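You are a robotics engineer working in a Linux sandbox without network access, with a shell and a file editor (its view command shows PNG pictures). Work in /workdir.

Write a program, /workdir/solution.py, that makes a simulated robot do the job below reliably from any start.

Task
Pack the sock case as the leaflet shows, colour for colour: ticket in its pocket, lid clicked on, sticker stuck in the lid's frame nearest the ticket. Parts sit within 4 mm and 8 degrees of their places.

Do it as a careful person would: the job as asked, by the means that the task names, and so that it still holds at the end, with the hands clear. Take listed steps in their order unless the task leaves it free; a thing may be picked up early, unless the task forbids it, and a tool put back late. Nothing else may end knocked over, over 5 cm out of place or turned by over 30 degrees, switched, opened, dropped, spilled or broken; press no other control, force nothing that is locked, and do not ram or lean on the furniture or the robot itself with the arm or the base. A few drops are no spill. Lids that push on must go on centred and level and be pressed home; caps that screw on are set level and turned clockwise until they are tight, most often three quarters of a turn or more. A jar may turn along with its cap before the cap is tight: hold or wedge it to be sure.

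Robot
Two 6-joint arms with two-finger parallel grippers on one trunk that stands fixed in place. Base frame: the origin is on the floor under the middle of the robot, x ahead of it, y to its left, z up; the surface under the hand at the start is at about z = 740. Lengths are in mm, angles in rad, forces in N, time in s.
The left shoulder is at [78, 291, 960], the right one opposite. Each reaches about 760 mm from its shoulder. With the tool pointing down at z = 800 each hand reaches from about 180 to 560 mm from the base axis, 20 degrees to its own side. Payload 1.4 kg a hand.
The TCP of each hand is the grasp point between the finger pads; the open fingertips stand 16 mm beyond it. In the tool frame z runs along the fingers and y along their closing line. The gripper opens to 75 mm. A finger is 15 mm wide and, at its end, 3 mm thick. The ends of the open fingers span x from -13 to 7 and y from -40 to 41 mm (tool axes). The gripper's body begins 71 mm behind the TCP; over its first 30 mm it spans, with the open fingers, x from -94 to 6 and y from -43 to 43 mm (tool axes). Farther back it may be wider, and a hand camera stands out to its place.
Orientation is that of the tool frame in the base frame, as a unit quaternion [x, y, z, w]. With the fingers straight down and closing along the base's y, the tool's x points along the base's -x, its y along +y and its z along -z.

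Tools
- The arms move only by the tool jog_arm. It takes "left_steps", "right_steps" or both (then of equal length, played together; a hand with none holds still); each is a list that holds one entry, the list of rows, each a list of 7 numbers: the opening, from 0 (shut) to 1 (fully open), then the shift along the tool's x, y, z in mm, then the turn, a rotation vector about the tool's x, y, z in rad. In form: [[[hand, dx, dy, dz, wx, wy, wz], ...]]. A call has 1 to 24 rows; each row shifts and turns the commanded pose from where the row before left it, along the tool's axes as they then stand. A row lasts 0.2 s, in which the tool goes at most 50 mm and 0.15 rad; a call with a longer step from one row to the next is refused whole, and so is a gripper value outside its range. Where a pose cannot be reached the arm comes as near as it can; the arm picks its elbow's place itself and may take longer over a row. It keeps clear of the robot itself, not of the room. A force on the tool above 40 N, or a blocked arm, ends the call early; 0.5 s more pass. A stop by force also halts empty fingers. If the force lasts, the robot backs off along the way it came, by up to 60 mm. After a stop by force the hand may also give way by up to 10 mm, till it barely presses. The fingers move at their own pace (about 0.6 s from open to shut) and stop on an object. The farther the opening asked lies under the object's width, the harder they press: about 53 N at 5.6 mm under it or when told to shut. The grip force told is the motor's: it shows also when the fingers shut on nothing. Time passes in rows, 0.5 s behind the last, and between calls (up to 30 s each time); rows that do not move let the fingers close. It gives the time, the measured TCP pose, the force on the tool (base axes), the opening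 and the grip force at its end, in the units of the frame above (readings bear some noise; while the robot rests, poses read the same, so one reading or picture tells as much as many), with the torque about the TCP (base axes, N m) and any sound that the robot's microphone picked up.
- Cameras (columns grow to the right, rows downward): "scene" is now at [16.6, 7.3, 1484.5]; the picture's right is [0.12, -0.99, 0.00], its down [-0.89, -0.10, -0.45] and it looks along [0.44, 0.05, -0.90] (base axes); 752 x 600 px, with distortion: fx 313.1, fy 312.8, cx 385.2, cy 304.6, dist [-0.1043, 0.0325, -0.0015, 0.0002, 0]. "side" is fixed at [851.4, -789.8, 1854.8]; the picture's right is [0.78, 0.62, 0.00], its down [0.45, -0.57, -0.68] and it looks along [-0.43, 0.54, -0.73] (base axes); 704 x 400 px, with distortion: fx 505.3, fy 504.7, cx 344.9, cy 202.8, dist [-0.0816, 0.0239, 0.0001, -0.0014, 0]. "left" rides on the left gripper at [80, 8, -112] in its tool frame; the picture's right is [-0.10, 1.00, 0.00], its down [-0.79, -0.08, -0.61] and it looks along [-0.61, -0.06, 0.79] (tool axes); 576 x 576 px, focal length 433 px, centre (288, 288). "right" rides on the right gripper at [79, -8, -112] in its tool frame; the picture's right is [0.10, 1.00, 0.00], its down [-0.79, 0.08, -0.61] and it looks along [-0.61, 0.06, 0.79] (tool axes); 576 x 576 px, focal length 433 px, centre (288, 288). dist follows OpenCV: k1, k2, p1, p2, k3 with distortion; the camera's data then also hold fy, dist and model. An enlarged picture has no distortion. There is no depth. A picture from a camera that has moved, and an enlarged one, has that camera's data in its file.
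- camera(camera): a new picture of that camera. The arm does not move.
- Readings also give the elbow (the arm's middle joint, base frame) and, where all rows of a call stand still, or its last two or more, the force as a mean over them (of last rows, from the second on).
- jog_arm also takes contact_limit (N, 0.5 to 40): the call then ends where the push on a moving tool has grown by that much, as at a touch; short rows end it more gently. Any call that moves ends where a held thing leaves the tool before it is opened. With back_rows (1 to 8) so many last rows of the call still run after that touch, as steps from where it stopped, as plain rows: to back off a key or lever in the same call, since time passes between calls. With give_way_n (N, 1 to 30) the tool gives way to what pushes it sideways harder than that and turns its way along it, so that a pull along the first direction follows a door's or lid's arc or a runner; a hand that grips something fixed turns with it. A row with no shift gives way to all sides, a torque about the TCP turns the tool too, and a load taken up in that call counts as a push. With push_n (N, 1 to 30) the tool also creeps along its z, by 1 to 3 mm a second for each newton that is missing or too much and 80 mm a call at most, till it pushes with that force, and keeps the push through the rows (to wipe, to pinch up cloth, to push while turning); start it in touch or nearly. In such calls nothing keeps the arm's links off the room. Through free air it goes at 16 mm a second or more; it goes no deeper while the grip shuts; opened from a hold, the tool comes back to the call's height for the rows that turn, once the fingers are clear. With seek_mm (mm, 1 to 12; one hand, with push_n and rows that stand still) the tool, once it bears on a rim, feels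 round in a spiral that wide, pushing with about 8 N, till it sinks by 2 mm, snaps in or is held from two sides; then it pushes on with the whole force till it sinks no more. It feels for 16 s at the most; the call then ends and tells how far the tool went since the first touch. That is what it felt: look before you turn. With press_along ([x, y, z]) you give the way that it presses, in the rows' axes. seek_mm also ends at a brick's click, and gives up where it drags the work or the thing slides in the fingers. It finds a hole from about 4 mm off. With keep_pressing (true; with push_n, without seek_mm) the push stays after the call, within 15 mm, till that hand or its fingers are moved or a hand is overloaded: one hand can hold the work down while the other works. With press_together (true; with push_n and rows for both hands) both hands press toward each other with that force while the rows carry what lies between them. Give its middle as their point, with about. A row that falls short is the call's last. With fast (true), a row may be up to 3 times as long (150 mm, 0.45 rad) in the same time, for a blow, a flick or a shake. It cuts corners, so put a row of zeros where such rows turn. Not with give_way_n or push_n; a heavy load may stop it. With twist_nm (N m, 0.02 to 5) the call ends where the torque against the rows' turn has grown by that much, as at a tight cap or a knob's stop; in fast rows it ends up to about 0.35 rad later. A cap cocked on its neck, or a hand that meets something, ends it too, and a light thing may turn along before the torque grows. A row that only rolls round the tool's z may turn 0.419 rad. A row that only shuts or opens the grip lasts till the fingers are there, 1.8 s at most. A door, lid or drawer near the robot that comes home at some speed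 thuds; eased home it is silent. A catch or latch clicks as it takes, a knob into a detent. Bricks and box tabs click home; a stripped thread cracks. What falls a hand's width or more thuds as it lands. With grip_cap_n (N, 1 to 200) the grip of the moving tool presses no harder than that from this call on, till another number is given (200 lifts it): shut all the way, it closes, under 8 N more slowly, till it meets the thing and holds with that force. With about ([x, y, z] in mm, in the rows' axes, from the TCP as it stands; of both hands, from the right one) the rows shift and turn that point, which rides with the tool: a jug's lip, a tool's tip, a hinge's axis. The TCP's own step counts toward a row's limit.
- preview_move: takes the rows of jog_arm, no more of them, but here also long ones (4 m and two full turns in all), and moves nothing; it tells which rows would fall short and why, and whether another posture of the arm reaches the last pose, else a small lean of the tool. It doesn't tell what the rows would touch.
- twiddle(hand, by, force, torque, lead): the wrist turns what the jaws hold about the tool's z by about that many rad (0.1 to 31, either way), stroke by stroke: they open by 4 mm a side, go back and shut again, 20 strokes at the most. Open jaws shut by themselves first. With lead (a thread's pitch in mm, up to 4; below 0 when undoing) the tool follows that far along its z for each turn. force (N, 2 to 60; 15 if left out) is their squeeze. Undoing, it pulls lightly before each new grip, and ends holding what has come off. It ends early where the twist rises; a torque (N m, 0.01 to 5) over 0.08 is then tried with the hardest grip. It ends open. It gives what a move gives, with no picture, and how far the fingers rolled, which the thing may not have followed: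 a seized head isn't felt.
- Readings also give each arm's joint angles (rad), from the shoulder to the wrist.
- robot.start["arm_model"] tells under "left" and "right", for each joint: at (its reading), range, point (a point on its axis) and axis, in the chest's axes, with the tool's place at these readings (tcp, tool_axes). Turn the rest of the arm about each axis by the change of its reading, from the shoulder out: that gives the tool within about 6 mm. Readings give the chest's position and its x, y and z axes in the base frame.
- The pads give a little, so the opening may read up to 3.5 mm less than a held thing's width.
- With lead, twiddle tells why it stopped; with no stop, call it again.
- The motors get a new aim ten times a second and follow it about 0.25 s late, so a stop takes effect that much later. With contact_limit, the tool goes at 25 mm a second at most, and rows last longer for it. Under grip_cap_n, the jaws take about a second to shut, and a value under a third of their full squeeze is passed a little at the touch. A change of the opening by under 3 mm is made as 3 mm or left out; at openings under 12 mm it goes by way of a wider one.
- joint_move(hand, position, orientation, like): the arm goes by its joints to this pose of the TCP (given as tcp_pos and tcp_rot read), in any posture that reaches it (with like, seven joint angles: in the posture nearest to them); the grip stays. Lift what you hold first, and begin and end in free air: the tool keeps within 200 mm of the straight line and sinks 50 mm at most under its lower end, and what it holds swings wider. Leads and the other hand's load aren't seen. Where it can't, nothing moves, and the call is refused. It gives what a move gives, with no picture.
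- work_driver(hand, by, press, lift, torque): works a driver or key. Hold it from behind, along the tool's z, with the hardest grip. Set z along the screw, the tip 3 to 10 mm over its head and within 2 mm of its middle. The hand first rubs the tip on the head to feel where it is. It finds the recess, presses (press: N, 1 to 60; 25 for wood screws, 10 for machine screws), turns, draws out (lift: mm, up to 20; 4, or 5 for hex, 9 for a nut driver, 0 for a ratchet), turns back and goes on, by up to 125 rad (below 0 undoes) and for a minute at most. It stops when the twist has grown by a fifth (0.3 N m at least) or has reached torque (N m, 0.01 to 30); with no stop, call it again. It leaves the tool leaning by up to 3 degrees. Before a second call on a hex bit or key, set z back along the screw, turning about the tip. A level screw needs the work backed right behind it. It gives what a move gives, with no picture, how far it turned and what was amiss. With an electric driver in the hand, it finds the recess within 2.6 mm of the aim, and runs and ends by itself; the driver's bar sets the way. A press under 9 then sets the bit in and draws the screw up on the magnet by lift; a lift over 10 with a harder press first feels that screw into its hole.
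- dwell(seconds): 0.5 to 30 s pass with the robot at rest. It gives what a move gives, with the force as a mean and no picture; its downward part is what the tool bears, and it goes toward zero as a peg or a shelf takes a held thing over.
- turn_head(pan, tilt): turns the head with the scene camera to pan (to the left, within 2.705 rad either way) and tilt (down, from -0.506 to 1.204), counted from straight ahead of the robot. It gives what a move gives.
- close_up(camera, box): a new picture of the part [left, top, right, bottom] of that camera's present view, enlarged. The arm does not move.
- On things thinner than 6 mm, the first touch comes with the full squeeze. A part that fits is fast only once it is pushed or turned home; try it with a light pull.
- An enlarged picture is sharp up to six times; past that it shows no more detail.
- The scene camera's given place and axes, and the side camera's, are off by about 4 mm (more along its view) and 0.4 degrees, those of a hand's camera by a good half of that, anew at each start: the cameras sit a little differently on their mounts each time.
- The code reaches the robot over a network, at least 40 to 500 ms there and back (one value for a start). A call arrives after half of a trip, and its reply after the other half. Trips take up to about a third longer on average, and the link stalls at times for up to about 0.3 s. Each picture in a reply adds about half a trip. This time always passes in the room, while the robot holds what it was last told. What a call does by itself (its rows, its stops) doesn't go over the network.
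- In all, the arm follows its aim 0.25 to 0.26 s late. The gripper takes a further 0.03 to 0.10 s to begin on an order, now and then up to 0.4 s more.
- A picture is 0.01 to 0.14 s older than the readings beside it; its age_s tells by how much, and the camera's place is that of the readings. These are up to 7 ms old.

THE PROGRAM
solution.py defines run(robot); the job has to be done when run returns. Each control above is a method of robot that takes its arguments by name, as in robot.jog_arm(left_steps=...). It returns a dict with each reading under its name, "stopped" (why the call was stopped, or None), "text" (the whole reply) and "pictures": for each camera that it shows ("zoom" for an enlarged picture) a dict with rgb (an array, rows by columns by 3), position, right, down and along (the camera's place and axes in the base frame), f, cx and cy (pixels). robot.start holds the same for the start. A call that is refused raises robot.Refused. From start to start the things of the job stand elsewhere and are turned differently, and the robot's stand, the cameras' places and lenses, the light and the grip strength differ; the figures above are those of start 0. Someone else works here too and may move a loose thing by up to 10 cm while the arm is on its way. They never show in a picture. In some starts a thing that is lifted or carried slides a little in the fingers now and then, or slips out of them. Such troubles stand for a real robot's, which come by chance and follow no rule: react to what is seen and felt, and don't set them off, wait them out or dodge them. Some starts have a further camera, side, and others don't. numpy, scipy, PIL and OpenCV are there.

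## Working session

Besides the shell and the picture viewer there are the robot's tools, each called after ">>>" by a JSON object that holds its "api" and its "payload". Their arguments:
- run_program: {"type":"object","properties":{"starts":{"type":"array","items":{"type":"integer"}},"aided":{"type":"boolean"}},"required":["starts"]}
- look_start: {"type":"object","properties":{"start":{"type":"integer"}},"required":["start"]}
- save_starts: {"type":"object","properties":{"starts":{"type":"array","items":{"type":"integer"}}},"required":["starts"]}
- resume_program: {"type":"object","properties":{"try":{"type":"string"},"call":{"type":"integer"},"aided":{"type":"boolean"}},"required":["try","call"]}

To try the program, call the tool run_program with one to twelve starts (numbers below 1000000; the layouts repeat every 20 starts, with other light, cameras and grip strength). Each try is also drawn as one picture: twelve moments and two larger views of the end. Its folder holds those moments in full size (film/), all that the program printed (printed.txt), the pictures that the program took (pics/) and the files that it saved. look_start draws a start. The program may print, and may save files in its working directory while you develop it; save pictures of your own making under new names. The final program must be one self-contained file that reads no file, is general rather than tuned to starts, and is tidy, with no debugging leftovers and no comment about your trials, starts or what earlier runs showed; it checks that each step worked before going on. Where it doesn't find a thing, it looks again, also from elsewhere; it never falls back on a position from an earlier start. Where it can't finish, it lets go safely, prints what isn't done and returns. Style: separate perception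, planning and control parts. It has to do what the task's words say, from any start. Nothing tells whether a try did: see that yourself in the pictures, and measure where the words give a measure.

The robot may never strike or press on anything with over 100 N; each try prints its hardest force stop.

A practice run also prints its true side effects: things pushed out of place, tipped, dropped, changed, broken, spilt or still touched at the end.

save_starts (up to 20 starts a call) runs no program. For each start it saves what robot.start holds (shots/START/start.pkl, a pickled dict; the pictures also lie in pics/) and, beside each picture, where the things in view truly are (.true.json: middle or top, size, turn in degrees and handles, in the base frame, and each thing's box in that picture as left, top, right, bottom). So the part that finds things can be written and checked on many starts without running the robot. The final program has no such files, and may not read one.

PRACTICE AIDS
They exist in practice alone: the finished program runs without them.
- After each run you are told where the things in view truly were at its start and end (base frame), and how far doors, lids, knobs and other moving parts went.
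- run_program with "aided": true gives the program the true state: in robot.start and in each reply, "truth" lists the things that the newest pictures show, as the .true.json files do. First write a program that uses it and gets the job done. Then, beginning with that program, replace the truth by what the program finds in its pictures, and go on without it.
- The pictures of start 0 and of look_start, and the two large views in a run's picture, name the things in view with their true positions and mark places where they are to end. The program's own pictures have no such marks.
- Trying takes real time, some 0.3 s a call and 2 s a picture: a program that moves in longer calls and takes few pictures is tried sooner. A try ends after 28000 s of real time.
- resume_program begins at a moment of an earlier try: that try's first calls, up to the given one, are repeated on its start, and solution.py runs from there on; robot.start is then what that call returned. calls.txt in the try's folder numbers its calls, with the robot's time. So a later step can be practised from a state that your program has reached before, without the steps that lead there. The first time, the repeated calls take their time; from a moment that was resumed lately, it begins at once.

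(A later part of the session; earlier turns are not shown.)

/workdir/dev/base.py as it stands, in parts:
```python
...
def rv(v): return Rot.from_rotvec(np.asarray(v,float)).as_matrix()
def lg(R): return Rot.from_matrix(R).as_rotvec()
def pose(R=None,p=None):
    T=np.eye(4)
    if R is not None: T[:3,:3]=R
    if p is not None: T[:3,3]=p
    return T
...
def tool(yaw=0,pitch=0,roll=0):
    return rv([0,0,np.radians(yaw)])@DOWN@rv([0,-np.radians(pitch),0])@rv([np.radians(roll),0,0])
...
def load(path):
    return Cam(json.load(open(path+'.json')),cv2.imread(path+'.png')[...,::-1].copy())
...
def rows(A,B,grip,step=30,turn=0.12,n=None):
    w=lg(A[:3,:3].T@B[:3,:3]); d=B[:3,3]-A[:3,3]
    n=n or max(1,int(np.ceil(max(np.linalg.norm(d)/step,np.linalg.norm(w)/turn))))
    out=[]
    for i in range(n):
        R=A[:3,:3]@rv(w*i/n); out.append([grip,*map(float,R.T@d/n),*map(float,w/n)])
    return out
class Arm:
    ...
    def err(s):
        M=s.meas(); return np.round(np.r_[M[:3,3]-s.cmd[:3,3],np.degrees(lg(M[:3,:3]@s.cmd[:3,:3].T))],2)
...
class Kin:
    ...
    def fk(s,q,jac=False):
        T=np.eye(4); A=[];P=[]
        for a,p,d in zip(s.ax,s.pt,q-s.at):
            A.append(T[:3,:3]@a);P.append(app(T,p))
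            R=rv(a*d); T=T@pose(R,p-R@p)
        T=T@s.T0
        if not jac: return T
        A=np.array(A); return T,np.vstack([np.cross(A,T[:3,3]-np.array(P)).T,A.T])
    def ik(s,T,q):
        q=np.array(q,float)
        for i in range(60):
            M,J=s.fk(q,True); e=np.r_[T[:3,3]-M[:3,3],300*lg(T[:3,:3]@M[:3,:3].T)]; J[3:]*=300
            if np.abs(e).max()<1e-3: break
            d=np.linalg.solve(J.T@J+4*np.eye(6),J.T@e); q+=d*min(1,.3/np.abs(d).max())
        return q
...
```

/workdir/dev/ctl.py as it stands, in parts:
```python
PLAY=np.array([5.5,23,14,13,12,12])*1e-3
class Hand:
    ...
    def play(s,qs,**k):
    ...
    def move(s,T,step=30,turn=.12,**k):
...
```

View /workdir/start0/pics/000_scene.png

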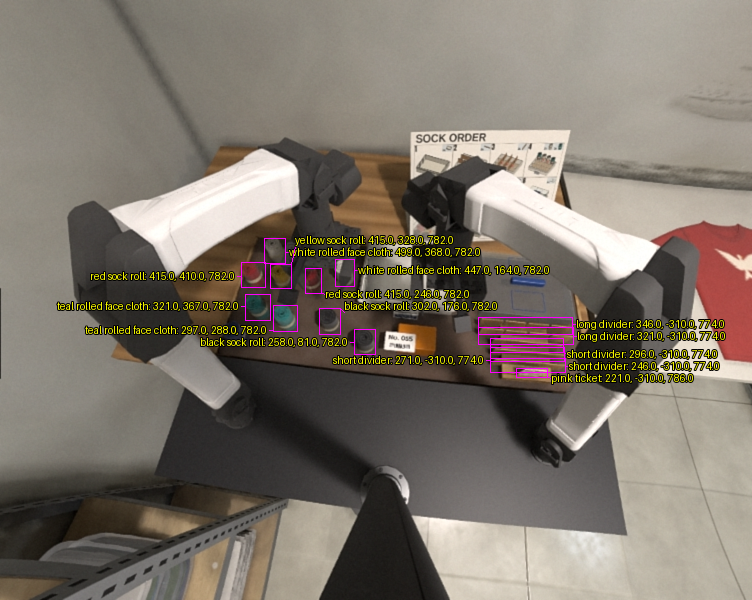

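View /workdir/start0/pics/000_side.png

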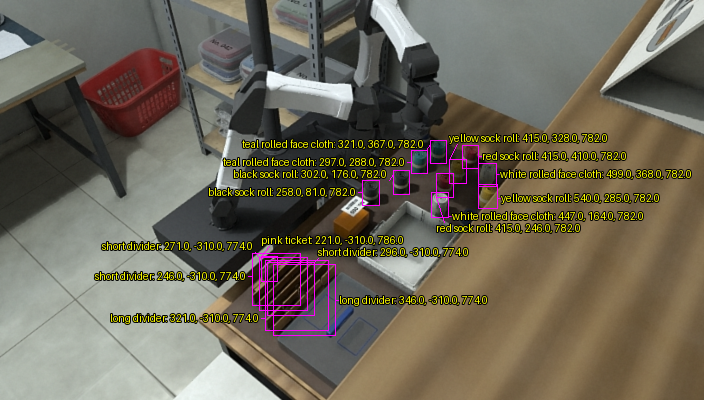

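```bash
cd /workdir; ls runs/007_start0 runs/007_start0/pics; cat dev/e4.py; cat dev/fit0.py; cat dev/mont.py; cat dev/cal4.py
```

```text
runs/007_start0:
calls.txt
film
film.png
log.pkl
pics
printed.txt
solution.py

runs/007_start0/pics:
000_left.json
000_left.png
000_right.json
000_right.png
000_scene.json
000_scene.png
000_side.json
000_side.png
004_scene.json
004_scene.png
005_zoom.json
005_zoom.png
006_zoom.json
006_zoom.png
007_zoom.json
007_zoom.png
008_zoom.json
008_zoom.png
009_zoom.json
009_zoom.png
010_zoom.json
010_zoom.png
011_zoom.json
011_zoom.png
012_zoom.json
012_zoom.png
013_side.json
013_side.png
015_zoom.json
015_zoom.png
016_zoom.json
016_zoom.png
017_zoom.json
017_zoom.png
021_right.json
021_right.png
025_right.json
025_right.png
026_zoom.json
026_zoom.png
027_zoom.json
027_zoom.png
028_zoom.json
028_zoom.png
032_right.json
032_right.png
036_right.json
036_right.png
037_zoom.json
037_zoom.png
038_zoom.json
038_zoom.png
039_zoom.json
039_zoom.png
043_right.json
043_right.png
044_zoom.json
044_zoom.png
045_zoom.json
045_zoom.png
046_zoom.json
046_zoom.png
050_right.json
050_right.png
051_zoom.json
051_zoom.png
052_zoom.json
052_zoom.png
053_zoom.json
053_zoom.png
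057_right.json
057_right.png
058_zoom.json
058_zoom.png
059_zoom.json
059_zoom.png
060_zoom.json
060_zoom.png
064_right.json
064_right.png
065_zoom.json
065_zoom.png
066_zoom.json
066_zoom.png
067_zoom.json
067_zoom.png
071_right.json
071_right.png
075_right.json
075_right.png
079_right.json
079_right.png
080_zoom.json
080_zoom.png
081_zoom.json
081_zoom.png
082_zoom.json
082_zoom.png
086_right.json
086_right.png
087_zoom.json
087_zoom.png
088_zoom.json
088_zoom.png
089_zoom.json
089_zoom.png
093_right.json
093_right.png
094_zoom.json
094_zoom.png
095_zoom.json
095_zoom.png
096_zoom.json
096_zoom.png
100_right.json
100_right.png
101_zoom.json
101_zoom.png
102_zoom.json
102_zoom.png
103_zoom.json
103_zoom.png
107_right.json
107_right.png
108_zoom.json
108_zoom.png
109_zoom.json
109_zoom.png
110_zoom.json
110_zoom.png
114_right.json
114_right.png
118_left.json
118_left.png
122_left.json
122_left.png
123_zoom.json
123_zoom.png
124_zoom.json
124_zoom.png
125_zoom.json
125_zoom.png
129_left.json
129_left.png
132_left.json
132_left.png
133_zoom.json
133_zoom.png
134_zoom.json
134_zoom.png
135_zoom.json
135_zoom.png
139_left.json
139_left.png
143_left.json
143_left.png
146_left.json
146_left.png
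147_zoom.json
147_zoom.png
148_zoom.json
148_zoom.png
149_zoom.json
149_zoom.png
153_left.json
153_left.png
154_zoom.json
154_zoom.png
155_zoom.json
155_zoom.png
156_zoom.json
156_zoom.png
160_left.json
160_left.png
161_zoom.json
161_zoom.png
162_zoom.json
162_zoom.png
163_zoom.json
163_zoom.png
def run(robot):
    L=Hand(robot,'left');R=Hand(robot,'right'); log=[]
    def snap(H,T,zoom=False):
        if H.move(T) is None: return
        e=[H.err(T)]
        H.move(T); e.append(H.err(T))
        print(H.side,T[:3,3],*e)
        p=robot.camera(camera=H.side)['pictures'][H.side]
        z=[robot.close_up(camera=H.side,box=b)['pictures']['zoom'] for b in ([0,0,288,288],[288,0,576,288],[144,200,432,488])] if zoom else []
        log.append(dict(side=H.side,q=H.q,T=H.T,pic=p,zoom=z))
    L.move(pose(tool(),[330,400,960])); R.move(pose(tool(),[330,-420,960]))
    sc=[robot.camera(camera='scene')['pictures']['scene']]
    for b in ([345,230,475,335],[345,230,415,285],[405,230,475,285],[345,280,415,335],[405,280,475,335],[375,312,445,362],[465,250,585,330],[470,310,580,390]):
        sc.append(robot.close_up(camera='scene',box=b)['pictures']['zoom'])
    sc.append(robot.camera(camera='side')['pictures']['side'])
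    for b in ([350,195,470,295],[320,180,400,250],[245,240,400,400]):
        sc.append(robot.close_up(camera='side',box=b)['pictures']['zoom'])
    for yaw,pitch,p,z in [(0,0,[380,-110,900],0),(0,0,[400,-20,870],1),(0,10,[380,0,860],0),(0,20,[440,-20,860],1),(0,20,[360,-20,830],1),(45,10,[400,-60,880],1),(90,0,[430,-100,860],1),(90,20,[430,-60,860],1),(90,20,[430,20,860],0),(90,10,[400,-100,900],0),
                          (90,0,[430,-330,860],1),(90,0,[320,-330,860],1),(90,0,[270,-330,860],1),(0,0,[300,-310,880],1),(0,0,[420,-310,880],1),(0,0,[330,-420,960],0)]:
        snap(R,pose(tool(yaw,pitch),p),z)
    for yaw,pitch,p,z in [(0,0,[380,100,900],0),(0,10,[400,0,870],1),(-45,10,[400,40,880],0),(-90,0,[430,70,860],1),(-90,20,[430,20,860],0),(-90,20,[400,-40,860],0),(-90,0,[290,40,880],1),(-90,30,[290,40,870],1),(0,0,[330,200,900],1)]:
        snap(L,pose(tool(yaw,pitch),p),z)
    pickle.dump((robot.start,sc,log),open('log.pkl','wb'))
# offline geometry calibration helpers
from base import *
def seg(a,b,out,step=4,trim=0,n=None):
    a=np.array(a,float);b=np.array(b,float);L=np.linalg.norm(b-a); n=n or max(2,int((L-2*trim)/step))
    t=np.linspace(trim/L,1-trim/L,n)[:,None]
    return np.hstack([a+(b-a)*t,np.tile((b-a)/L,(n,1)),np.tile(out,(n,1))])
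def px(K,P): return P[:,:2]/P[:,2:]*K[0,0]+K[:2,2]
def profile(img,uv,nr,reach,along=2):
    s=np.arange(-reach-2,reach+2.01,1.); t=np.c_[-nr[:,1],nr[:,0]]; acc=0
    for k in (-along,0,along):
        g=(uv[:,None]+k*t[:,None]+s[None,:,None]*nr[:,None]).astype(np.float32)
        acc=acc+cv2.remap(img,g[...,0]-.5,g[...,1]-.5,cv2.INTER_LINEAR,borderMode=cv2.BORDER_REPLICATE)
    return s,acc/3
def edges(img,uv,nr,reach,thr):
    s,p=profile(img,uv,nr,reach); g=p[:,:-2]-p[:,2:]; s=s[1:-1]
    pk=(g[:,1:-1]>=g[:,:-2])&(g[:,1:-1]>g[:,2:])
    sc=np.where(pk,g[:,1:-1]*(1-.5*(s[1:-1]/reach)**2),0); k=sc.argmax(1)+1; i=np.arange(len(k))
    a,b,c=g[i,k-1],g[i,k],g[i,k+1]; off=s[k]+.5*(a-c)/np.minimum(a-2*b+c,-1e-6)
    return off,np.where(sc.max(1)>thr,b,0)
G0=dict(ai=86.3,bi=115.1,ao=89.1,bo=118.3,zr=795,af=95.4,bf=124.4,zf=784.5,zf2=783,ab=89.1,bb=118.3,zb=749,px=111.2,py=31.2,zp=773,sa=104.1,sb=107.9,sy=27.3)
def case_edges(G,eye,G1=None):
    G1=G1 or G; E=[];names=[]
    def add(n,e): E.append(e); names.extend([n]*len(e))
    for ax in (0,1):
        for sg in (1,-1):
            o=np.zeros(3);o[ax]=sg; t=np.zeros(3);t[1-ax]=1
            def line(g,u,v,z,out,trim=8):
                h=(g[u],g[v]); c=o*h[ax]+[0,0,g[z]]; return seg(c-t*h[1-ax],c+t*h[1-ax],out,trim=trim,n=40 if ax==0 else 30)
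            e=eye[ax]*sg
            cand=[('rim','ao','bo','zr'),('flange','af','bf','zf'),('flange2','af','bf','zf2'),('bottom','ab','bb','zb')]
            sl=[((G1[c[1]],G1[c[2]])[ax]-e)/(eye[2]-G1[c[3]]) for c in cand]; c=cand[int(np.argmax(sl))]
            add(c[0],line(G,*c[1:],o))
            add('inner',line(G,'ai','bi','zr',-o))
    x,y,z=G['px'],G['py'],G['zp']
    add('slot',seg([-G['sa'],-G['sy'],z],[-G['sa'],G['sy'],z],[-1,0,0],trim=3,n=12)); add('slot',seg([-G['sb'],-G['sy'],z],[-G['sb'],G['sy'],z],[1,0,0],trim=3,n=12))
    for sg in (1,-1):
        add('slot',seg([-G['sa'],sg*G['sy'],z],[-G['sb'],sg*G['sy'],z],[0,-sg,0],trim=1.5,n=3))
        add('pocket',seg([-102,sg*y,z],[-x,sg*y,z],[0,sg,0],trim=1.5,n=4))
    add('pocket',seg([-x,-y,z],[-x,y,z],[-1,0,0],trim=3,n=12))
    return np.vstack(E),np.array(names)
def draw(rgb,uv,col,k=1):
    for u in uv:
        if np.abs(u).max()<5000: cv2.circle(rgb,(int((u[0]*k-.5)*16),int((u[1]*k-.5)*16)),16,col,-1,cv2.LINE_AA,4)
import sys,cv2,numpy as np,glob
def mont(ims,cols,h=None):
    h=h or ims[0].shape[0]
    ims=[cv2.resize(i,(int(i.shape[1]*h/i.shape[0]),h),interpolation=cv2.INTER_AREA if h<i.shape[0] else cv2.INTER_CUBIC) for i in ims]
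    R=[np.hstack(ims[i:i+cols]) for i in range(0,len(ims),cols)]; w=max(r.shape[1] for r in R)
    return np.vstack([np.pad(r,((0,0),(0,w-r.shape[1]),(0,0))) for r in R])
if __name__=='__main__':
    d,cols,h=sys.argv[1],int(sys.argv[2]),int(sys.argv[3]); ims=[]
    d=glob.glob(f'/workdir/runs/{d}*')[0]
    for n in sys.argv[4:]:
        f=(glob.glob(f'{d}/pics/{int(n):03d}_*.png') if n.isdigit() else glob.glob(f'{d}/{n}'))[0]; im=cv2.imread(f); cv2.putText(im,n,(4,18),0,.6,(0,255,255),2); ims.append(im)
    cv2.imwrite('/workdir/view/a.png',mont(ims,cols,h))
from cal2 import *
from cal1 import start
G,Ts=pickle.load(open('G.pkl','rb'))
for side in ('right','left'):
    K=Kin(start,side); allk=[k for k in Ts if not isinstance(k,str) and log[k]['side']==side]
    M=inv(K.T0)@Cam(start['pictures'][side]).T; print(M)
    Q={k:K.ik(Cam(log[k]['pic']).T@inv(M),log[k]['q']) for k in allk}
    for k in allk: print(k,(Q[k]-log[k]['q'])*1e3)
    def model(q,x):
        T,J=K.fk(q,True); lev=J[2]/400
        return pose(None,x[15:18])@K.fk(q+x[:6]/300+np.r_[0,x[12:15],0,0]/300*-lev)@M@pose(rv(x[6:9]/300),x[9:12])
    def e(k,x):
        T=model(Q[k],x)@inv(M); U=Ts[k]@inv(M); return np.r_[U[:3,3]-T[:3,3],np.degrees(lg(U[:3,:3]@T[:3,:3].T))*3]
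    s=least_squares(lambda x:np.r_[np.concatenate([e(k,x) for k in allk]),x[:6]/30,x[6:9]/2,x[9:12]/3,x[12:15]/10,x[15:]/4],np.zeros(18))
    print('offs deg',np.degrees(s.x[:6]/300),'cam',np.degrees(s.x[6:9]/300),s.x[9:12],'sag',np.degrees(s.x[12:15]/300),'base',s.x[15:])
    for k in allk: print(k,e(k,s.x)/[1,1,1,3,3,3])
```

```bash
cd /workdir; python3 dev/mont.py 007 3 400 4 5 10 11 12 16 25 57 79 86 93 153
```

```text
(no output)
```

View /workdir/view/a.png

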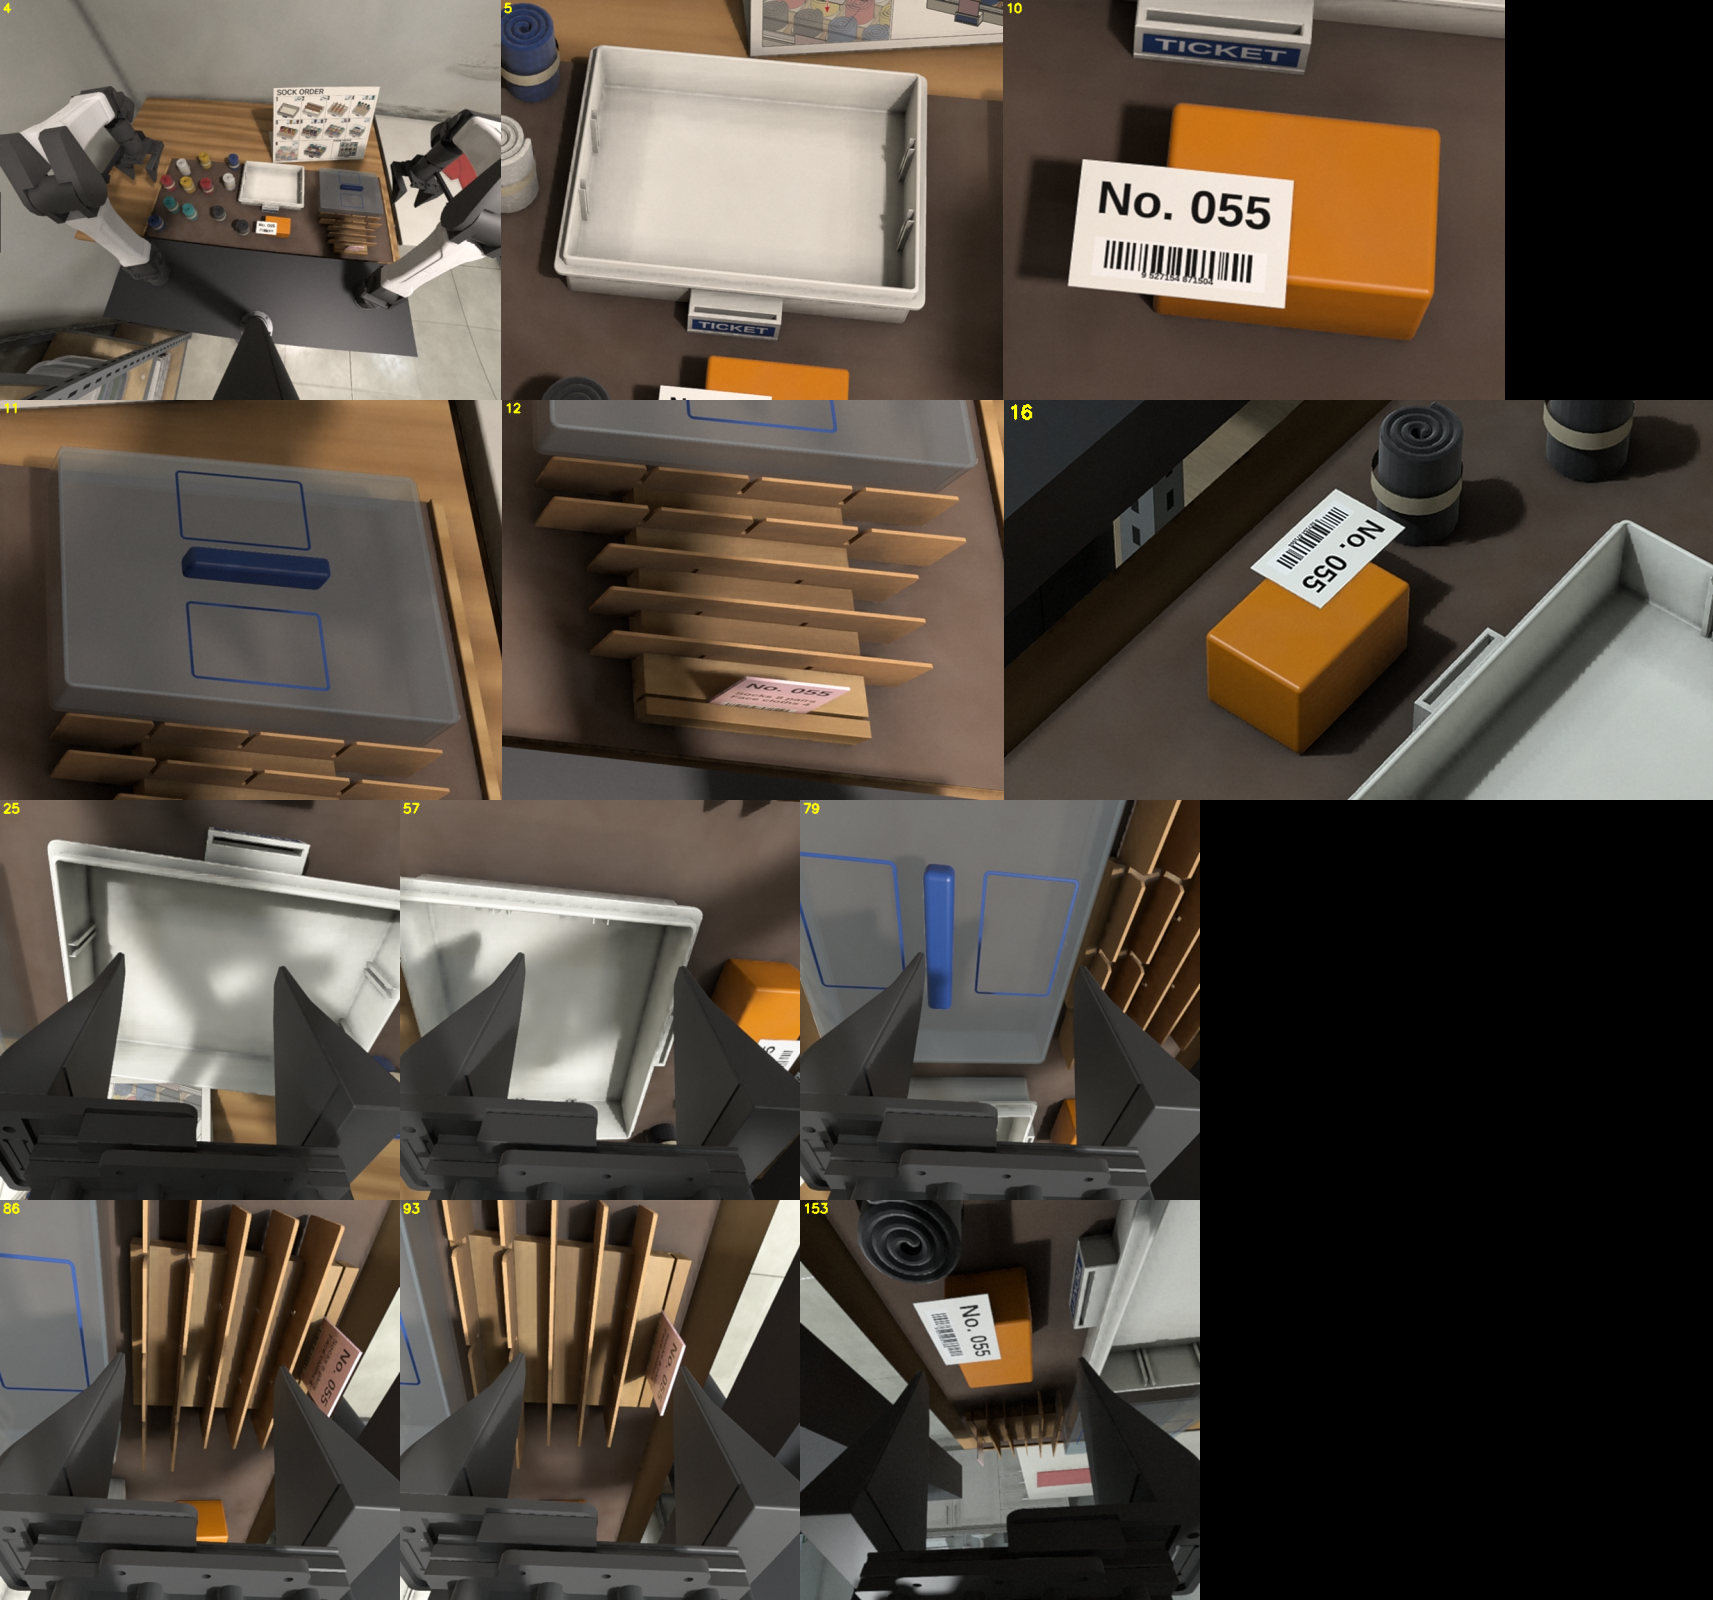

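```bash
cd /workdir/dev; cat > reach.py <<'E'
from base import *
st=pickle.load(open('../shots/0/start.pkl','rb'))
KS={s:Kin(st,s) for s in ('left','right')}
print(KS['right'].lim.T); print(KS['right'].pt, KS['right'].ax, KS['right'].at)
def marg(side,T):
    K=KS[side]; q=K.at.copy(); A=K.T0; w=lg(A[:3,:3].T@T[:3,:3])
    for t in (.25,.5,.75,1): q=K.ik(pose(A[:3,:3]@rv(w*t),A[:3,3]*(1-t)+T[:3,3]*t),q)
    if np.abs(K.fk(q)-T).max()>.5: return -9,q
    return min((q-K.lim[:,0]).min(),(K.lim[:,1]-q).min()),q
if __name__=='__main__':
  for dx,dy in [(0,0),(0,50),(0,-100),(100,100),(-50,100),(-50,-100)]:
    print('==',dx,dy)
    for name,yaw,p in [('pickL',90,(346,-310,785)),('pickLup',90,(346,-310,850)),('pickS',90,(246,-310,785)),('pickSup',90,(246,-310,850)),('tick',90,(221,-310,808)),('putL',90,(486,-11,785)),('putLup',90,(486,-11,850)),('putS',0,(457,47,785)),('putSup',0,(457,47,850)),('lid',90,(462,-321,800)),('lidput',90,(457,-11,860))]:
        print(name.ljust(8),' '.join('%5.2f'%marg('right',pose(tool(yaw,pi),np.add(p,[dx,dy,0])))[0] for pi in (-10,0,10,15,20,25,30,40)))
E
python3 reach.py
```

```text
[[-2.58 -1.54  0.03 -1.54  0.03 -2.06]
 [ 3.02  2.06  3.05  1.54  3.11  2.06]]
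[[  60.  -300.   919.1]
 [  74.3 -286.1  960. ]
 [ 126.5 -235.6 1213.8]
 [ 307.6  -60.  1214.9]
 [ 336.4  -32.1 1141.2]
 [ 308.4  -59.6 1105.6]] [[ 0.    0.    1.  ]
 [-0.7   0.72  0.  ]
 [-0.7   0.72  0.  ]
 [-0.7   0.72  0.  ]
 [-0.72 -0.7  -0.01]
 [ 0.01  0.   -1.  ]] [0.77 0.28 1.53 1.33 1.58 0.75]
== 0 0
pickL     0.71  0.61  0.50  0.45  0.39  0.33  0.27  0.13
pickLup   0.71  0.61  0.50  0.45  0.39  0.33  0.27  0.13
pickS     0.42  0.39  0.38  0.39  0.34  0.25  0.16 -0.04
pickSup   0.54  0.52  0.51  0.43  0.34  0.25  0.16 -0.04
tick      0.37  0.34  0.34  0.35  0.32  0.22  0.11 -0.10
putL     -9.00 -9.00  0.42  0.55  0.66  0.76  0.85  0.93
putLup   -9.00 -9.00  0.14  0.32  0.45  0.55  0.65  0.85
putS     -9.00 -9.00  0.31  0.54  0.71  0.85  0.99  1.05
putSup   -9.00 -9.00 -9.00  0.29  0.49  0.65  0.79  1.05
lid       0.62  0.55  0.47  0.43  0.39  0.35  0.30  0.19
lidput   -9.00 -9.00  0.32  0.43  0.54  0.63  0.73  0.91
== 0 50
pickL     0.87  0.77  0.68  0.63  0.58  0.53  0.47  0.34
pickLup   0.69  0.73  0.68  0.63  0.58  0.53  0.47  0.34
pickS     0.51  0.45  0.40  0.39  0.38  0.38  0.38  0.26
pickSup   0.62  0.58  0.54  0.53  0.52  0.52  0.46  0.26
tick      0.46  0.40  0.36  0.34  0.33  0.33  0.33  0.23
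putL     -9.00 -9.00 -9.00  0.22  0.51  0.66  0.79  0.96
putLup   -9.00 -9.00 -9.00 -9.00  0.17  0.43  0.58  0.83
putS     -9.00 -9.00 -9.00 -9.00 -9.00  0.62  0.79  1.01
putSup   -9.00 -9.00 -9.00 -9.00 -9.00  0.33  0.58  0.89
lid       0.68  0.67  0.60  0.56  0.52  0.48  0.44  0.35
lidput   -9.00 -9.00 -9.00  0.25  0.42  0.56  0.68  0.91
== 0 -100
pickL     0.36  0.26  0.16  0.11  0.05 -0.01 -0.07 -0.21
pickLup   0.36  0.26  0.16  0.11  0.05 -0.01 -0.07 -0.21
pickS     0.29  0.15  0.01 -0.06 -0.13 -0.21 -0.28 -0.42
pickSup   0.29  0.15  0.01 -0.06 -0.13 -0.21 -0.28 -0.42
tick      0.26  0.10 -0.05 -0.13 -0.20 -0.28 -0.35 -0.49
putL      0.33  0.50  0.64  0.70  0.76  0.82  0.86  0.83
putLup    0.12  0.30  0.44  0.50  0.56  0.62  0.67  0.77
putS     -9.00  0.40  0.71  0.85  0.98  1.12  1.24  1.14
putSup   -9.00  0.18  0.51  0.65  0.78  0.91  1.04  1.14
lid       0.37  0.30  0.23  0.19  0.14  0.09  0.04 -0.07
lidput    0.22  0.37  0.50  0.56  0.61  0.67  0.72  0.82
== 100 100
pickL     0.68  0.76  0.76  0.72  0.69  0.66  0.62  0.55
pickLup   0.48  0.55  0.61  0.63  0.65  0.66  0.62  0.55
pickS     0.88  0.93  0.84  0.80  0.76  0.71  0.67  0.57
pickSup   0.64  0.71  0.77  0.79  0.76  0.71  0.67  0.57
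tick      0.83  0.85  0.79  0.76  0.73  0.71  0.68  0.57
putL     -9.00 -9.00 -9.00 -9.00 -9.00 -9.00 -9.00 -9.00
putLup   -9.00 -9.00 -9.00 -9.00 -9.00 -9.00 -9.00 -9.00
putS     -9.00 -9.00 -9.00 -9.00 -9.00 -9.00 -9.00 -9.00
putSup   -9.00 -9.00 -9.00 -9.00 -9.00 -9.00 -9.00 -9.00
lid       0.13  0.27  0.35  0.38  0.40  0.42  0.43  0.42
lidput   -9.00 -9.00 -9.00 -9.00 -9.00 -9.00 -9.00 -9.00
== -50 100
pickL     0.81  0.73  0.65  0.62  0.60  0.58  0.56  0.55
pickLup   0.68  0.75  0.77  0.74  0.72  0.70  0.68  0.58
pickS     0.50  0.40  0.30  0.26  0.22  0.19  0.17  0.15
pickSup   0.61  0.53  0.45  0.42  0.39  0.36  0.34  0.31
tick      0.48  0.37  0.28  0.24  0.20  0.17  0.14  0.11
putL     -9.00 -9.00 -9.00  0.40  0.60  0.76  0.90  1.02
putLup   -9.00 -9.00 -9.00 -9.00  0.36  0.55  0.70  0.98
putS     -9.00 -9.00 -9.00 -9.00 -9.00  0.44  0.65  0.92
putSup   -9.00 -9.00 -9.00 -9.00 -9.00 -9.00  0.39  0.72
lid       0.73  0.80  0.75  0.72  0.68  0.64  0.60  0.51
lidput   -9.00 -9.00 -9.00  0.30  0.49  0.64  0.77  1.04
== -50 -100
pickL     0.33  0.22  0.10  0.04 -0.03 -0.09 -0.16 -0.30
pickLup   0.33  0.22  0.10  0.04 -0.03 -0.09 -0.16 -0.30
pickS     0.18  0.04 -0.13 -0.21 -0.29 -0.36 -0.43 -0.56
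pickSup   0.21  0.04 -0.13 -0.21 -0.29 -0.36 -0.43 -0.56
tick      0.15 -0.05 -0.23 -0.31 -0.39 -0.46 -0.53 -0.65
putL      0.51  0.66  0.79  0.86  0.91  0.92  0.90  0.87
putLup    0.32  0.46  0.59  0.65  0.70  0.76  0.81  0.87
putS      0.32  0.59  0.84  0.96  1.08  1.20  1.14  0.97
putSup    0.12  0.40  0.64  0.75  0.87  0.98  1.09  1.05
lid       0.35  0.27  0.19  0.15  0.10  0.05 -0.01 -0.14
lidput    0.36  0.50  0.62  0.68  0.73  0.79  0.84  0.88
```

```bash
cd /workdir/dev; cat > reach2.py <<'E'
from reach import *
def best(items,offs,pits=(-30,-15,0,15,25,35,45)):
    for side,y0 in (('right',90),('left',-90)):
        out=[]
        for off in offs:
            row=[]
            for pi in pits:
                m=9
                for dyaw,p in items:
                    yaw=y0*(1-dyaw); R=tool(yaw,0); m=min(m,marg(side,pose(tool(yaw,pi),np.array(p)+R[:,0]*off))[0])
                    if m<-1: break
                row.append(m)
            if max(row)>0: print('   ',side,off,' '.join('%5.2f'%m for m in row))
for dx,dy in [(0,50),(100,100),(-50,100),(-50,-100)]:
    o=np.array([dx,dy,0]);print('==',dx,dy)
    print(' long'); best([(0,o+(346,-310,785)),(0,o+(346,-310,845)),(0,o+(486,-11,785)),(0,o+(486,-11,840))],(0,30,60,85))
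    print(' short'); best([(0,o+(246,-310,785)),(0,o+(246,-310,845)),(1,o+(457,47,785)),(1,o+(457,47,840)),(1,o+(457,-69,840))],(0,25,55))
    print(' ticket'); best([(0,o+(221,-310,810)),(0,o+(221,-310,845)),(0,o+(351,-11,810)),(0,o+(351,-11,850))],(0,))
    print(' lid'); best([(0,o+(462,-321,800)),(0,o+(462,-321,845)),(0,o+(457,-11,810)),(0,o+(457,-11,845))],(0,20,35))
E
python3 reach2.py
```

```text
[[-2.58 -1.54  0.03 -1.54  0.03 -2.06]
 [ 3.02  2.06  3.05  1.54  3.11  2.06]]
[[  60.  -300.   919.1]
 [  74.3 -286.1  960. ]
 [ 126.5 -235.6 1213.8]
 [ 307.6  -60.  1214.9]
 [ 336.4  -32.1 1141.2]
 [ 308.4  -59.6 1105.6]] [[ 0.    0.    1.  ]
 [-0.7   0.72  0.  ]
 [-0.7   0.72  0.  ]
 [-0.7   0.72  0.  ]
 [-0.72 -0.7  -0.01]
 [ 0.01  0.   -1.  ]] [0.77 0.28 1.53 1.33 1.58 0.75]
== 0 50
 long
    right 0 -9.00 -9.00 -9.00 -9.00  0.48  0.41  0.26
    right 30 -9.00 -9.00 -9.00  0.27  0.41  0.28  0.13
    right 60 -9.00 -9.00 -9.00  0.39  0.30  0.16  0.00
    right 85 -9.00 -9.00  0.06  0.33  0.21  0.07 -0.09
    left 0 -9.00 -9.00 -9.00 -9.00 -9.00 -9.00  0.80
    left 30 -9.00 -9.00 -9.00 -9.00 -9.00  0.63  0.80
    left 60 -9.00 -9.00 -9.00 -9.00 -9.00  0.76  0.78
    left 85 -9.00 -9.00 -9.00 -9.00  0.61  0.74  0.77
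 short
    right 0 -9.00 -9.00 -9.00 -9.00  0.38  0.36  0.15
    right 25 -9.00 -9.00 -9.00 -9.00  0.40  0.21 -0.01
    right 55 -9.00 -9.00 -9.00  0.33  0.23  0.03 -0.17
    left 0 -9.00 -9.00 -9.00 -9.00 -9.00  0.90  0.94
    left 25 -9.00 -9.00 -9.00 -9.00  0.60  1.01  0.84
    left 55 -9.00 -9.00 -9.00  0.23  0.76  0.89  0.74
 ticket
    right 0 -9.00 -9.00  0.32  0.34  0.33  0.34  0.10
    left 0 -9.00 -9.00 -9.00 -9.00 -9.00  0.97  0.88
 lid
    right 0 -9.00 -9.00 -9.00  0.32  0.48  0.40  0.29
    right 20 -9.00 -9.00 -9.00  0.41  0.43  0.34  0.22
    right 35 -9.00 -9.00 -9.00  0.45  0.39  0.29  0.17
== 100 100
 long
    left 30 -9.00 -9.00 -9.00 -9.00 -9.00 -9.00  0.32
    left 60 -9.00 -9.00 -9.00 -9.00 -9.00 -9.00  0.27
    left 85 -9.00 -9.00 -9.00 -9.00 -9.00 -9.00  0.21
 short
    left 0 -9.00 -9.00 -9.00 -9.00 -9.00  0.85  1.08
    left 25 -9.00 -9.00 -9.00 -9.00  0.55  0.94  1.11
    left 55 -9.00 -9.00 -9.00 -9.00  0.69  1.01  1.00
 ticket
    right 0 -9.00 -9.00 -9.00 -9.00  0.46  0.63  0.51
    left 0 -9.00 -9.00 -9.00 -9.00  0.43  0.84  0.80
 lid
== -50 100
 long
    right 0 -9.00 -9.00 -9.00 -9.00  0.58  0.55  0.51
    right 30 -9.00 -9.00 -9.00  0.38  0.57  0.49  0.33
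    right 60 -9.00 -9.00 -9.00  0.49  0.49  0.34  0.16
    right 85 -9.00 -9.00  0.16  0.51  0.37  0.21  0.03
    left 0 -9.00 -9.00 -9.00 -9.00  0.60  0.92  0.80
    left 30 -9.00 -9.00 -9.00  0.29  0.74  0.86  0.78
    left 60 -9.00 -9.00 -9.00  0.51  0.77  0.78  0.73
    left 85 -9.00 -9.00 -9.00  0.61  0.76  0.70  0.64
 short
    right 0 -9.00 -9.00 -9.00 -9.00 -9.00  0.15  0.15
    right 25 -9.00 -9.00 -9.00 -9.00  0.18  0.18  0.21
    right 55 -9.00 -9.00 -9.00 -9.00  0.19  0.22 -0.00
    left 0 -9.00 -9.00 -9.00  0.41  0.82  0.78  0.62
    left 25 -9.00 -9.00 -9.00  0.56  0.86  0.69  0.53
    left 55 -9.00 -9.00  0.08  0.68  0.74  0.58  0.44
 ticket
    right 0 -9.00 -9.00  0.24  0.24  0.17  0.13  0.12
    left 0 -9.00 -9.00 -9.00  0.46  0.80  0.69  0.60
 lid
    right 0 -9.00 -9.00 -9.00  0.37  0.64  0.56  0.46
    right 20 -9.00 -9.00 -9.00  0.46  0.58  0.49  0.38
    right 35 -9.00 -9.00 -9.00  0.51  0.53  0.44  0.32
    left 0 -9.00 -9.00 -9.00 -9.00 -9.00 -9.00  0.67
    left 20 -9.00 -9.00 -9.00 -9.00 -9.00 -9.00  0.79
    left 35 -9.00 -9.00 -9.00 -9.00 -9.00  0.51  0.78
== -50 -100
 long
    right 0 -0.02  0.27  0.22  0.04 -0.09 -0.23 -0.38
    right 30  0.12  0.25  0.10 -0.06 -0.18 -0.31 -0.45
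    right 60  0.22  0.13 -0.00 -0.15 -0.26 -0.38 -0.51
    right 85  0.14  0.04 -0.08 -0.22 -0.32 -0.43 -0.55
 short
    right 0 -9.00 -0.01  0.04 -0.21 -0.36 -0.50 -0.63
    right 25 -9.00  0.13 -0.10 -0.31 -0.44 -0.56 -0.67
 ticket
    right 0  0.09  0.12 -0.05 -0.31 -0.46 -0.59 -0.70
 lid
    right 0  0.07  0.33  0.27  0.15  0.05 -0.07 -0.21
    right 20  0.15  0.33  0.22  0.09 -0.00 -0.12 -0.25
    right 35  0.20  0.28  0.18  0.06 -0.04 -0.15 -0.28
```

```bash
cd /workdir/dev; cat > e5.py <<'E'
def run(robot):
    R=Hand(robot,'right')
    R.move(pose(tool(90,20),[450,-60,900]))
    for hold in (0,1,3):
        print('hold',hold)
        for a in (.8,1,1.2,1.4,1.6,1.8,2,2.4):
            out=[]
            for sg in (1,-1):
                q=R.q.copy()
                R.play([q]+[q+sg*a*PLAY]*(1+hold)+[q+sg*max(0,a-1.2)*PLAY]*2)
                out.append((R.q-q)*1e3)
            print(a,np.round(out[0],1),np.round(out[1],1))
    rng=np.random.default_rng(0)
    print('dither')
    q0=R.q.copy()
    for i in range(10):
        q=q0+rng.normal(size=6)*.005
        amp=[2.6,-2.4,2.2,-2,1.8,-1.6,1.4,-1.2,1,-.8,0]
        R.play([q+a*PLAY for a in amp]); print(np.round((R.q-q)*1e3,1),R.err(R.K.fk(q)))
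    print(R.r['text'])
E
cat base.py ctl.py e5.py > ../solution.py
```

```text
(no output)
```

>>> {"api": "run_program", "payload": {"starts": [0]}}

```text
start 0: the program ran to its end; ended at 144 s after 59 calls; force stops 0; side effects: none; picture: runs/008_start0/film.png
truly, at the start (base frame, mm): long divider middle [346.0, -310.0, 774.0], turned -90.0 degrees; long divider middle [321.0, -310.0, 774.0], turned -90.0 degrees; short divider middle [296.0, -310.0, 774.0], turned -90.0 degrees; short divider middle [271.0, -310.0, 774.0], turned -90.0 degrees; short divider middle [246.0, -310.0, 774.0], turned -90.0 degrees; pink ticket middle [221.0, -310.0, 786.0], turned -90.0 degrees; teal rolled face cloth middle [297.0, 288.0, 782.0], turned -4.0 degrees; white rolled face cloth middle [447.0, 164.0, 782.0], turned -164.0 degrees; white rolled face cloth middle [499.0, 368.0, 782.0], turned 179.0 degrees; teal rolled face cloth middle [321.0, 367.0, 782.0], turned -179.0 degrees; red sock roll middle [415.0, 246.0, 782.0], turned 98.0 degrees; yellow sock roll middle [540.0, 285.0, 782.0], turned 10.0 degrees; red sock roll middle [415.0, 410.0, 782.0], turned -168.0 degrees; yellow sock roll middle [415.0, 328.0, 782.0], turned -121.0 degrees; black sock roll middle [258.0, 81.0, 782.0], turned 27.0 degrees; black sock roll middle [302.0, 176.0, 782.0], turned -7.0 degrees
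truly, at the end (base frame, mm): long divider middle [346.0, -310.0, 774.0], turned -90.0 degrees; long divider middle [321.0, -310.0, 774.0], turned -90.0 degrees; short divider middle [296.0, -310.0, 774.0], turned -90.0 degrees; short divider middle [271.0, -310.0, 774.0], turned -90.0 degrees; short divider middle [246.0, -310.0, 774.0], turned -90.0 degrees; pink ticket middle [221.0, -310.0, 786.0], turned -90.0 degrees; teal rolled face cloth middle [297.0, 288.0, 782.0], turned -4.0 degrees; white rolled face cloth middle [447.0, 164.0, 782.0], turned -164.0 degrees; white rolled face cloth middle [499.0, 368.0, 782.0], turned 179.0 degrees; teal rolled face cloth middle [321.0, 367.0, 782.0], turned -179.0 degrees; red sock roll middle [415.0, 246.0, 782.0], turned 98.0 degrees; yellow sock roll middle [540.0, 285.0, 782.0], turned 10.0 degrees; red sock roll middle [415.0, 410.0, 782.0], turned -168.0 degrees; yellow sock roll middle [415.0, 328.0, 782.0], turned -121.0 degrees; black sock roll middle [258.0, 81.0, 782.0], turned 27.0 degrees; black sock roll middle [302.0, 176.0, 782.0], turned -7.0 degrees
 -7.6 -0.2  0.1]
1.2 [1.9 5.1 1.1 6.6 2.  1.9] [ 0.4  0.7 -1.4 -3.8 -2.1  0. ]
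1.4 [2.2 6.9 2.  7.  5.3 3. ] [ -0.6  -0.3  -0.5 -10.3  -3.1  -0. ]
1.6 [ 2.8  7.  11.6  6.6  9.1  3.9] [ -2.4  -0.5  -1.4 -12.   -1.9  -1.9]
1.8 [ 4.1 15.8  9.2  8.7  9.   5. ] [ -2.   -3.1 -10.9 -10.9  -6.   -3.1]
2 [ 2.6 23.3  4.1 17.4  8.8  9.1] [ -2.2 -11.2  -7.5 -11.7  -9.   -9. ]
2.4 [ 7.1 38.2 11.7 17.6 16.  12.1] [ -3.7 -21.9 -11.1 -19.2 -13.7 -10.1]
hold 3
0.8 [1.5 0.1 1.4 1.3 1.8 0.9] [-0.1  0.4 -2.1 -0.3  0.  -0.1]
1 [ 1.8  5.  -1.1  9.9  5.1  0.1] [-0.9  0.6 -0.2 -0.6 -5.4 -0. ]
1.2 [1.5 1.7 6.8 3.6 3.1 6.1] [-2.8  0.6 -2.5 -1.9 -1.1 -2. ]
1.4 [ 1.7 12.1  6.2  6.8  5.5  2.9] [-1.5 -0.  -7.4 -5.4 -5.2 -3. ]
1.6 [ 1.  25.2  2.8 14.1  7.6  5.1] [ -1.8   0.   -3.9 -15.9  -7.7  -2. ]
1.8 [ 1.9 22.4  6.8 16.1 11.6  4.1] [ -1.3  -9.6  -8.6 -15.2 -11.5  -4.9]
2 [ 3.6 33.8  6.1 21.5 15.2 13.7] [ -4.2  -8.6 -21.4 -14.  -12.4 -14. ]
2.4 [ 4.3 29.3 30.5 19.4 19.3 14. ] [ -7.8 -28.3 -16.4 -22.2 -17.5 -20. ]
dither
[ 0.5 -3.7 15.6 -6.1  1.  -1.8] [-2.44 -1.42 -2.01 -0.2   0.23  0.13]
[-1.3  1.7  6.5  0.5 -0.9 -0.2] [-1.81 -1.57 -2.08 -0.21  0.45 -0.07]
[ 1.1  6.7 -6.9  4.2 -1.1 -3.4] [-0.    0.67 -1.2  -0.04  0.18  0.25]
[-3.1  7.1 -0.2  0.1 -0.3 -4.8] [ 0.07 -1.58 -2.91 -0.15  0.29  0.09]
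[-2.9  3.1  8.1 -3.7 -1.6 -4. ] [-1.08 -1.88 -3.17 -0.11  0.37  0.06]
[-1.5  1.3  4.9 -2.7  0.7 -1.8] [-0.41 -1.18 -1.66 -0.12  0.12  0.01]
[-2.5  7.1 -4.   0.6  1.6 -3.6] [ 0.97 -1.08 -2.06 -0.15  0.09  0.06]
[-3.1  2.1  6.7 -4.  -0.1 -3.8] [-0.36 -1.87 -2.43 -0.1   0.19  0.03]
[-1.3  4.5 -0.7 -3.8 -1.5  0.8] [ 0.56  0.02 -1.8   0.07  0.05 -0.12]
[-1.3  2.9  2.2 -3.7 -0.8 -1.8] [ 0.12 -0.46 -1.79  0.01  0.07  0.02]
time_s: 144.1
left_tcp_pos: [296.2, 157.8, 972.3]
left_tcp_rot: [0.003, 1.0, 0.002, 0.004]
left_ft_force: [0.3, -0.6, 0.2]
left_torque: [0.0, -0.01, 0.0]
left_finger_gap: 74.9
left_finger_force: 0.0
left_joint angles: [0.475, 0.155, 0.0, 1.686, 1.295, 1.58, 0.471]
left_elbow: [114.0, 272.1, 1221.1]
right_tcp_pos: [427.5, -75.6, 821.3]
right_tcp_rot: [-0.684, 0.716, 0.135, 0.021]
right_ft_force: [2.0, 1.7, 0.0]
right_torque: [-0.01, 0.0, 0.0]
right_finger_gap: 74.9
right_finger_force: 0.1
right_joint angles: [0.527, 0.845, 0.0, 1.248, 1.072, 1.297, -1.002]
right_elbow: [248.1, -191.1, 1135.0]
right joints allow a turn about the tool's z of: [3.142, -1.047]
chest position: [-0.1, 0.0, 960.1]
chest axes: [[1.0, 0.0, 0.0], [0.0, 1.0, 0.0], [0.0, 0.0, 1.0]]
head pan, tilt: [0.115, 1.11]
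```

```bash
cd /workdir; head -20 runs/008_start0/printed.txt
```

```text
hold 0
0.8 [-0.7 -0.2  0.7 -0.3 -0.1 -0. ] [-0.3 -0.5 -0.2 -0.1  0.2 -0. ]
1 [ 0.5  0.6  0.1 -0.1  0.8  0. ] [ 1.7  0.1 -0.8  0.1 -0.2  0.1]
1.2 [ 1.5 -0.   0.4  0.5  0.2  0.1] [-0.3 -0.1  0.3 -1.6  0.1  0.1]
1.4 [1.8 0.4 0.7 0.5 2.1 2.1] [-1.2  0.5 -2.5 -1.8 -2.3 -0.1]
1.6 [1.  0.1 3.2 1.2 2.4 2. ] [ 0.3 -1.5 -1.1 -3.4 -0.1 -0. ]
1.8 [0.8 1.8 9.9 0.1 3.7 2. ] [-2.6 -1.7 -1.7 -4.9 -1.8 -0. ]
2 [ 2.7 10.   3.5 12.1  6.7  3.1] [ -4.7  -2.9 -10.2  -3.8  -4.7  -3. ]
2.4 [ 4.2 22.1  7.8 10.3  9.9  7.9] [ -4.2 -12.   -1.7 -11.7  -6.9  -7. ]
hold 1
0.8 [ 3.9  1.6 -0.8  2.8  2.1  2. ] [-0.7 -0.2  0.2 -1.6 -1.7  0. ]
1 [ 0.6  0.2  3.  -0.1 -0.2  0. ] [-1.5 -0.4  7.2 -7.6 -0.2  0.1]
1.2 [1.9 5.1 1.1 6.6 2.  1.9] [ 0.4  0.7 -1.4 -3.8 -2.1  0. ]
1.4 [2.2 6.9 2.  7.  5.3 3. ] [ -0.6  -0.3  -0.5 -10.3  -3.1  -0. ]
1.6 [ 2.8  7.  11.6  6.6  9.1  3.9] [ -2.4  -0.5  -1.4 -12.   -1.9  -1.9]
1.8 [ 4.1 15.8  9.2  8.7  9.   5. ] [ -2.   -3.1 -10.9 -10.9  -6.   -3.1]
2 [ 2.6 23.3  4.1 17.4  8.8  9.1] [ -2.2 -11.2  -7.5 -11.7  -9.   -9. ]
2.4 [ 7.1 38.2 11.7 17.6 16.  12.1] [ -3.7 -21.9 -11.1 -19.2 -13.7 -10.1]
hold 3
0.8 [1.5 0.1 1.4 1.3 1.8 0.9] [-0.1  0.4 -2.1 -0.3  0.  -0.1]
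```

```bash
cd /workdir/dev; cat > e6.py <<'E'
def run(robot):
    R=Hand(robot,'right'); S=np.array([1,1,1,1,1,1.])
    T=pose(tool(90,20),[450,-60,900])
    R.move(T)
    for amp,n in ((1.2,8),(1.5,8),(1.8,8),(2.1,8),(1.5,16),(1.8,4)):
        E=[]; q=R.q.copy(); t0=R.r['time_s']
        for k,dz in enumerate([0,0,-2,-2,-2,-2,-2,-5,-5,5,5,10]):
            T[2,3]+=dz; q1=R.K.ik(T,q)
            qs=[q+(q1-q)*min(1,(i+1)/(n/2))+amp*PLAY*S*(-1)**i for i in range(n)]
            R.play(qs+[q1+.5*amp*PLAY*S,q1]); q=q1
            E.append(np.r_[R.err(T),(R.q-q)*1e3])
        E=np.array(E); print('amp',amp,n,'time',(R.r['time_s']-t0)/12,len(rows(R.K.fk(q+amp*PLAY),R.K.fk(q-amp*PLAY),1,48,.145))); print(np.round(E[:,:3].T,1)); print('mean',E.mean(0)); print('std ',E.std(0))
E
cat base.py ctl.py e6.py > ../solution.py
```

```text
(no output)
```

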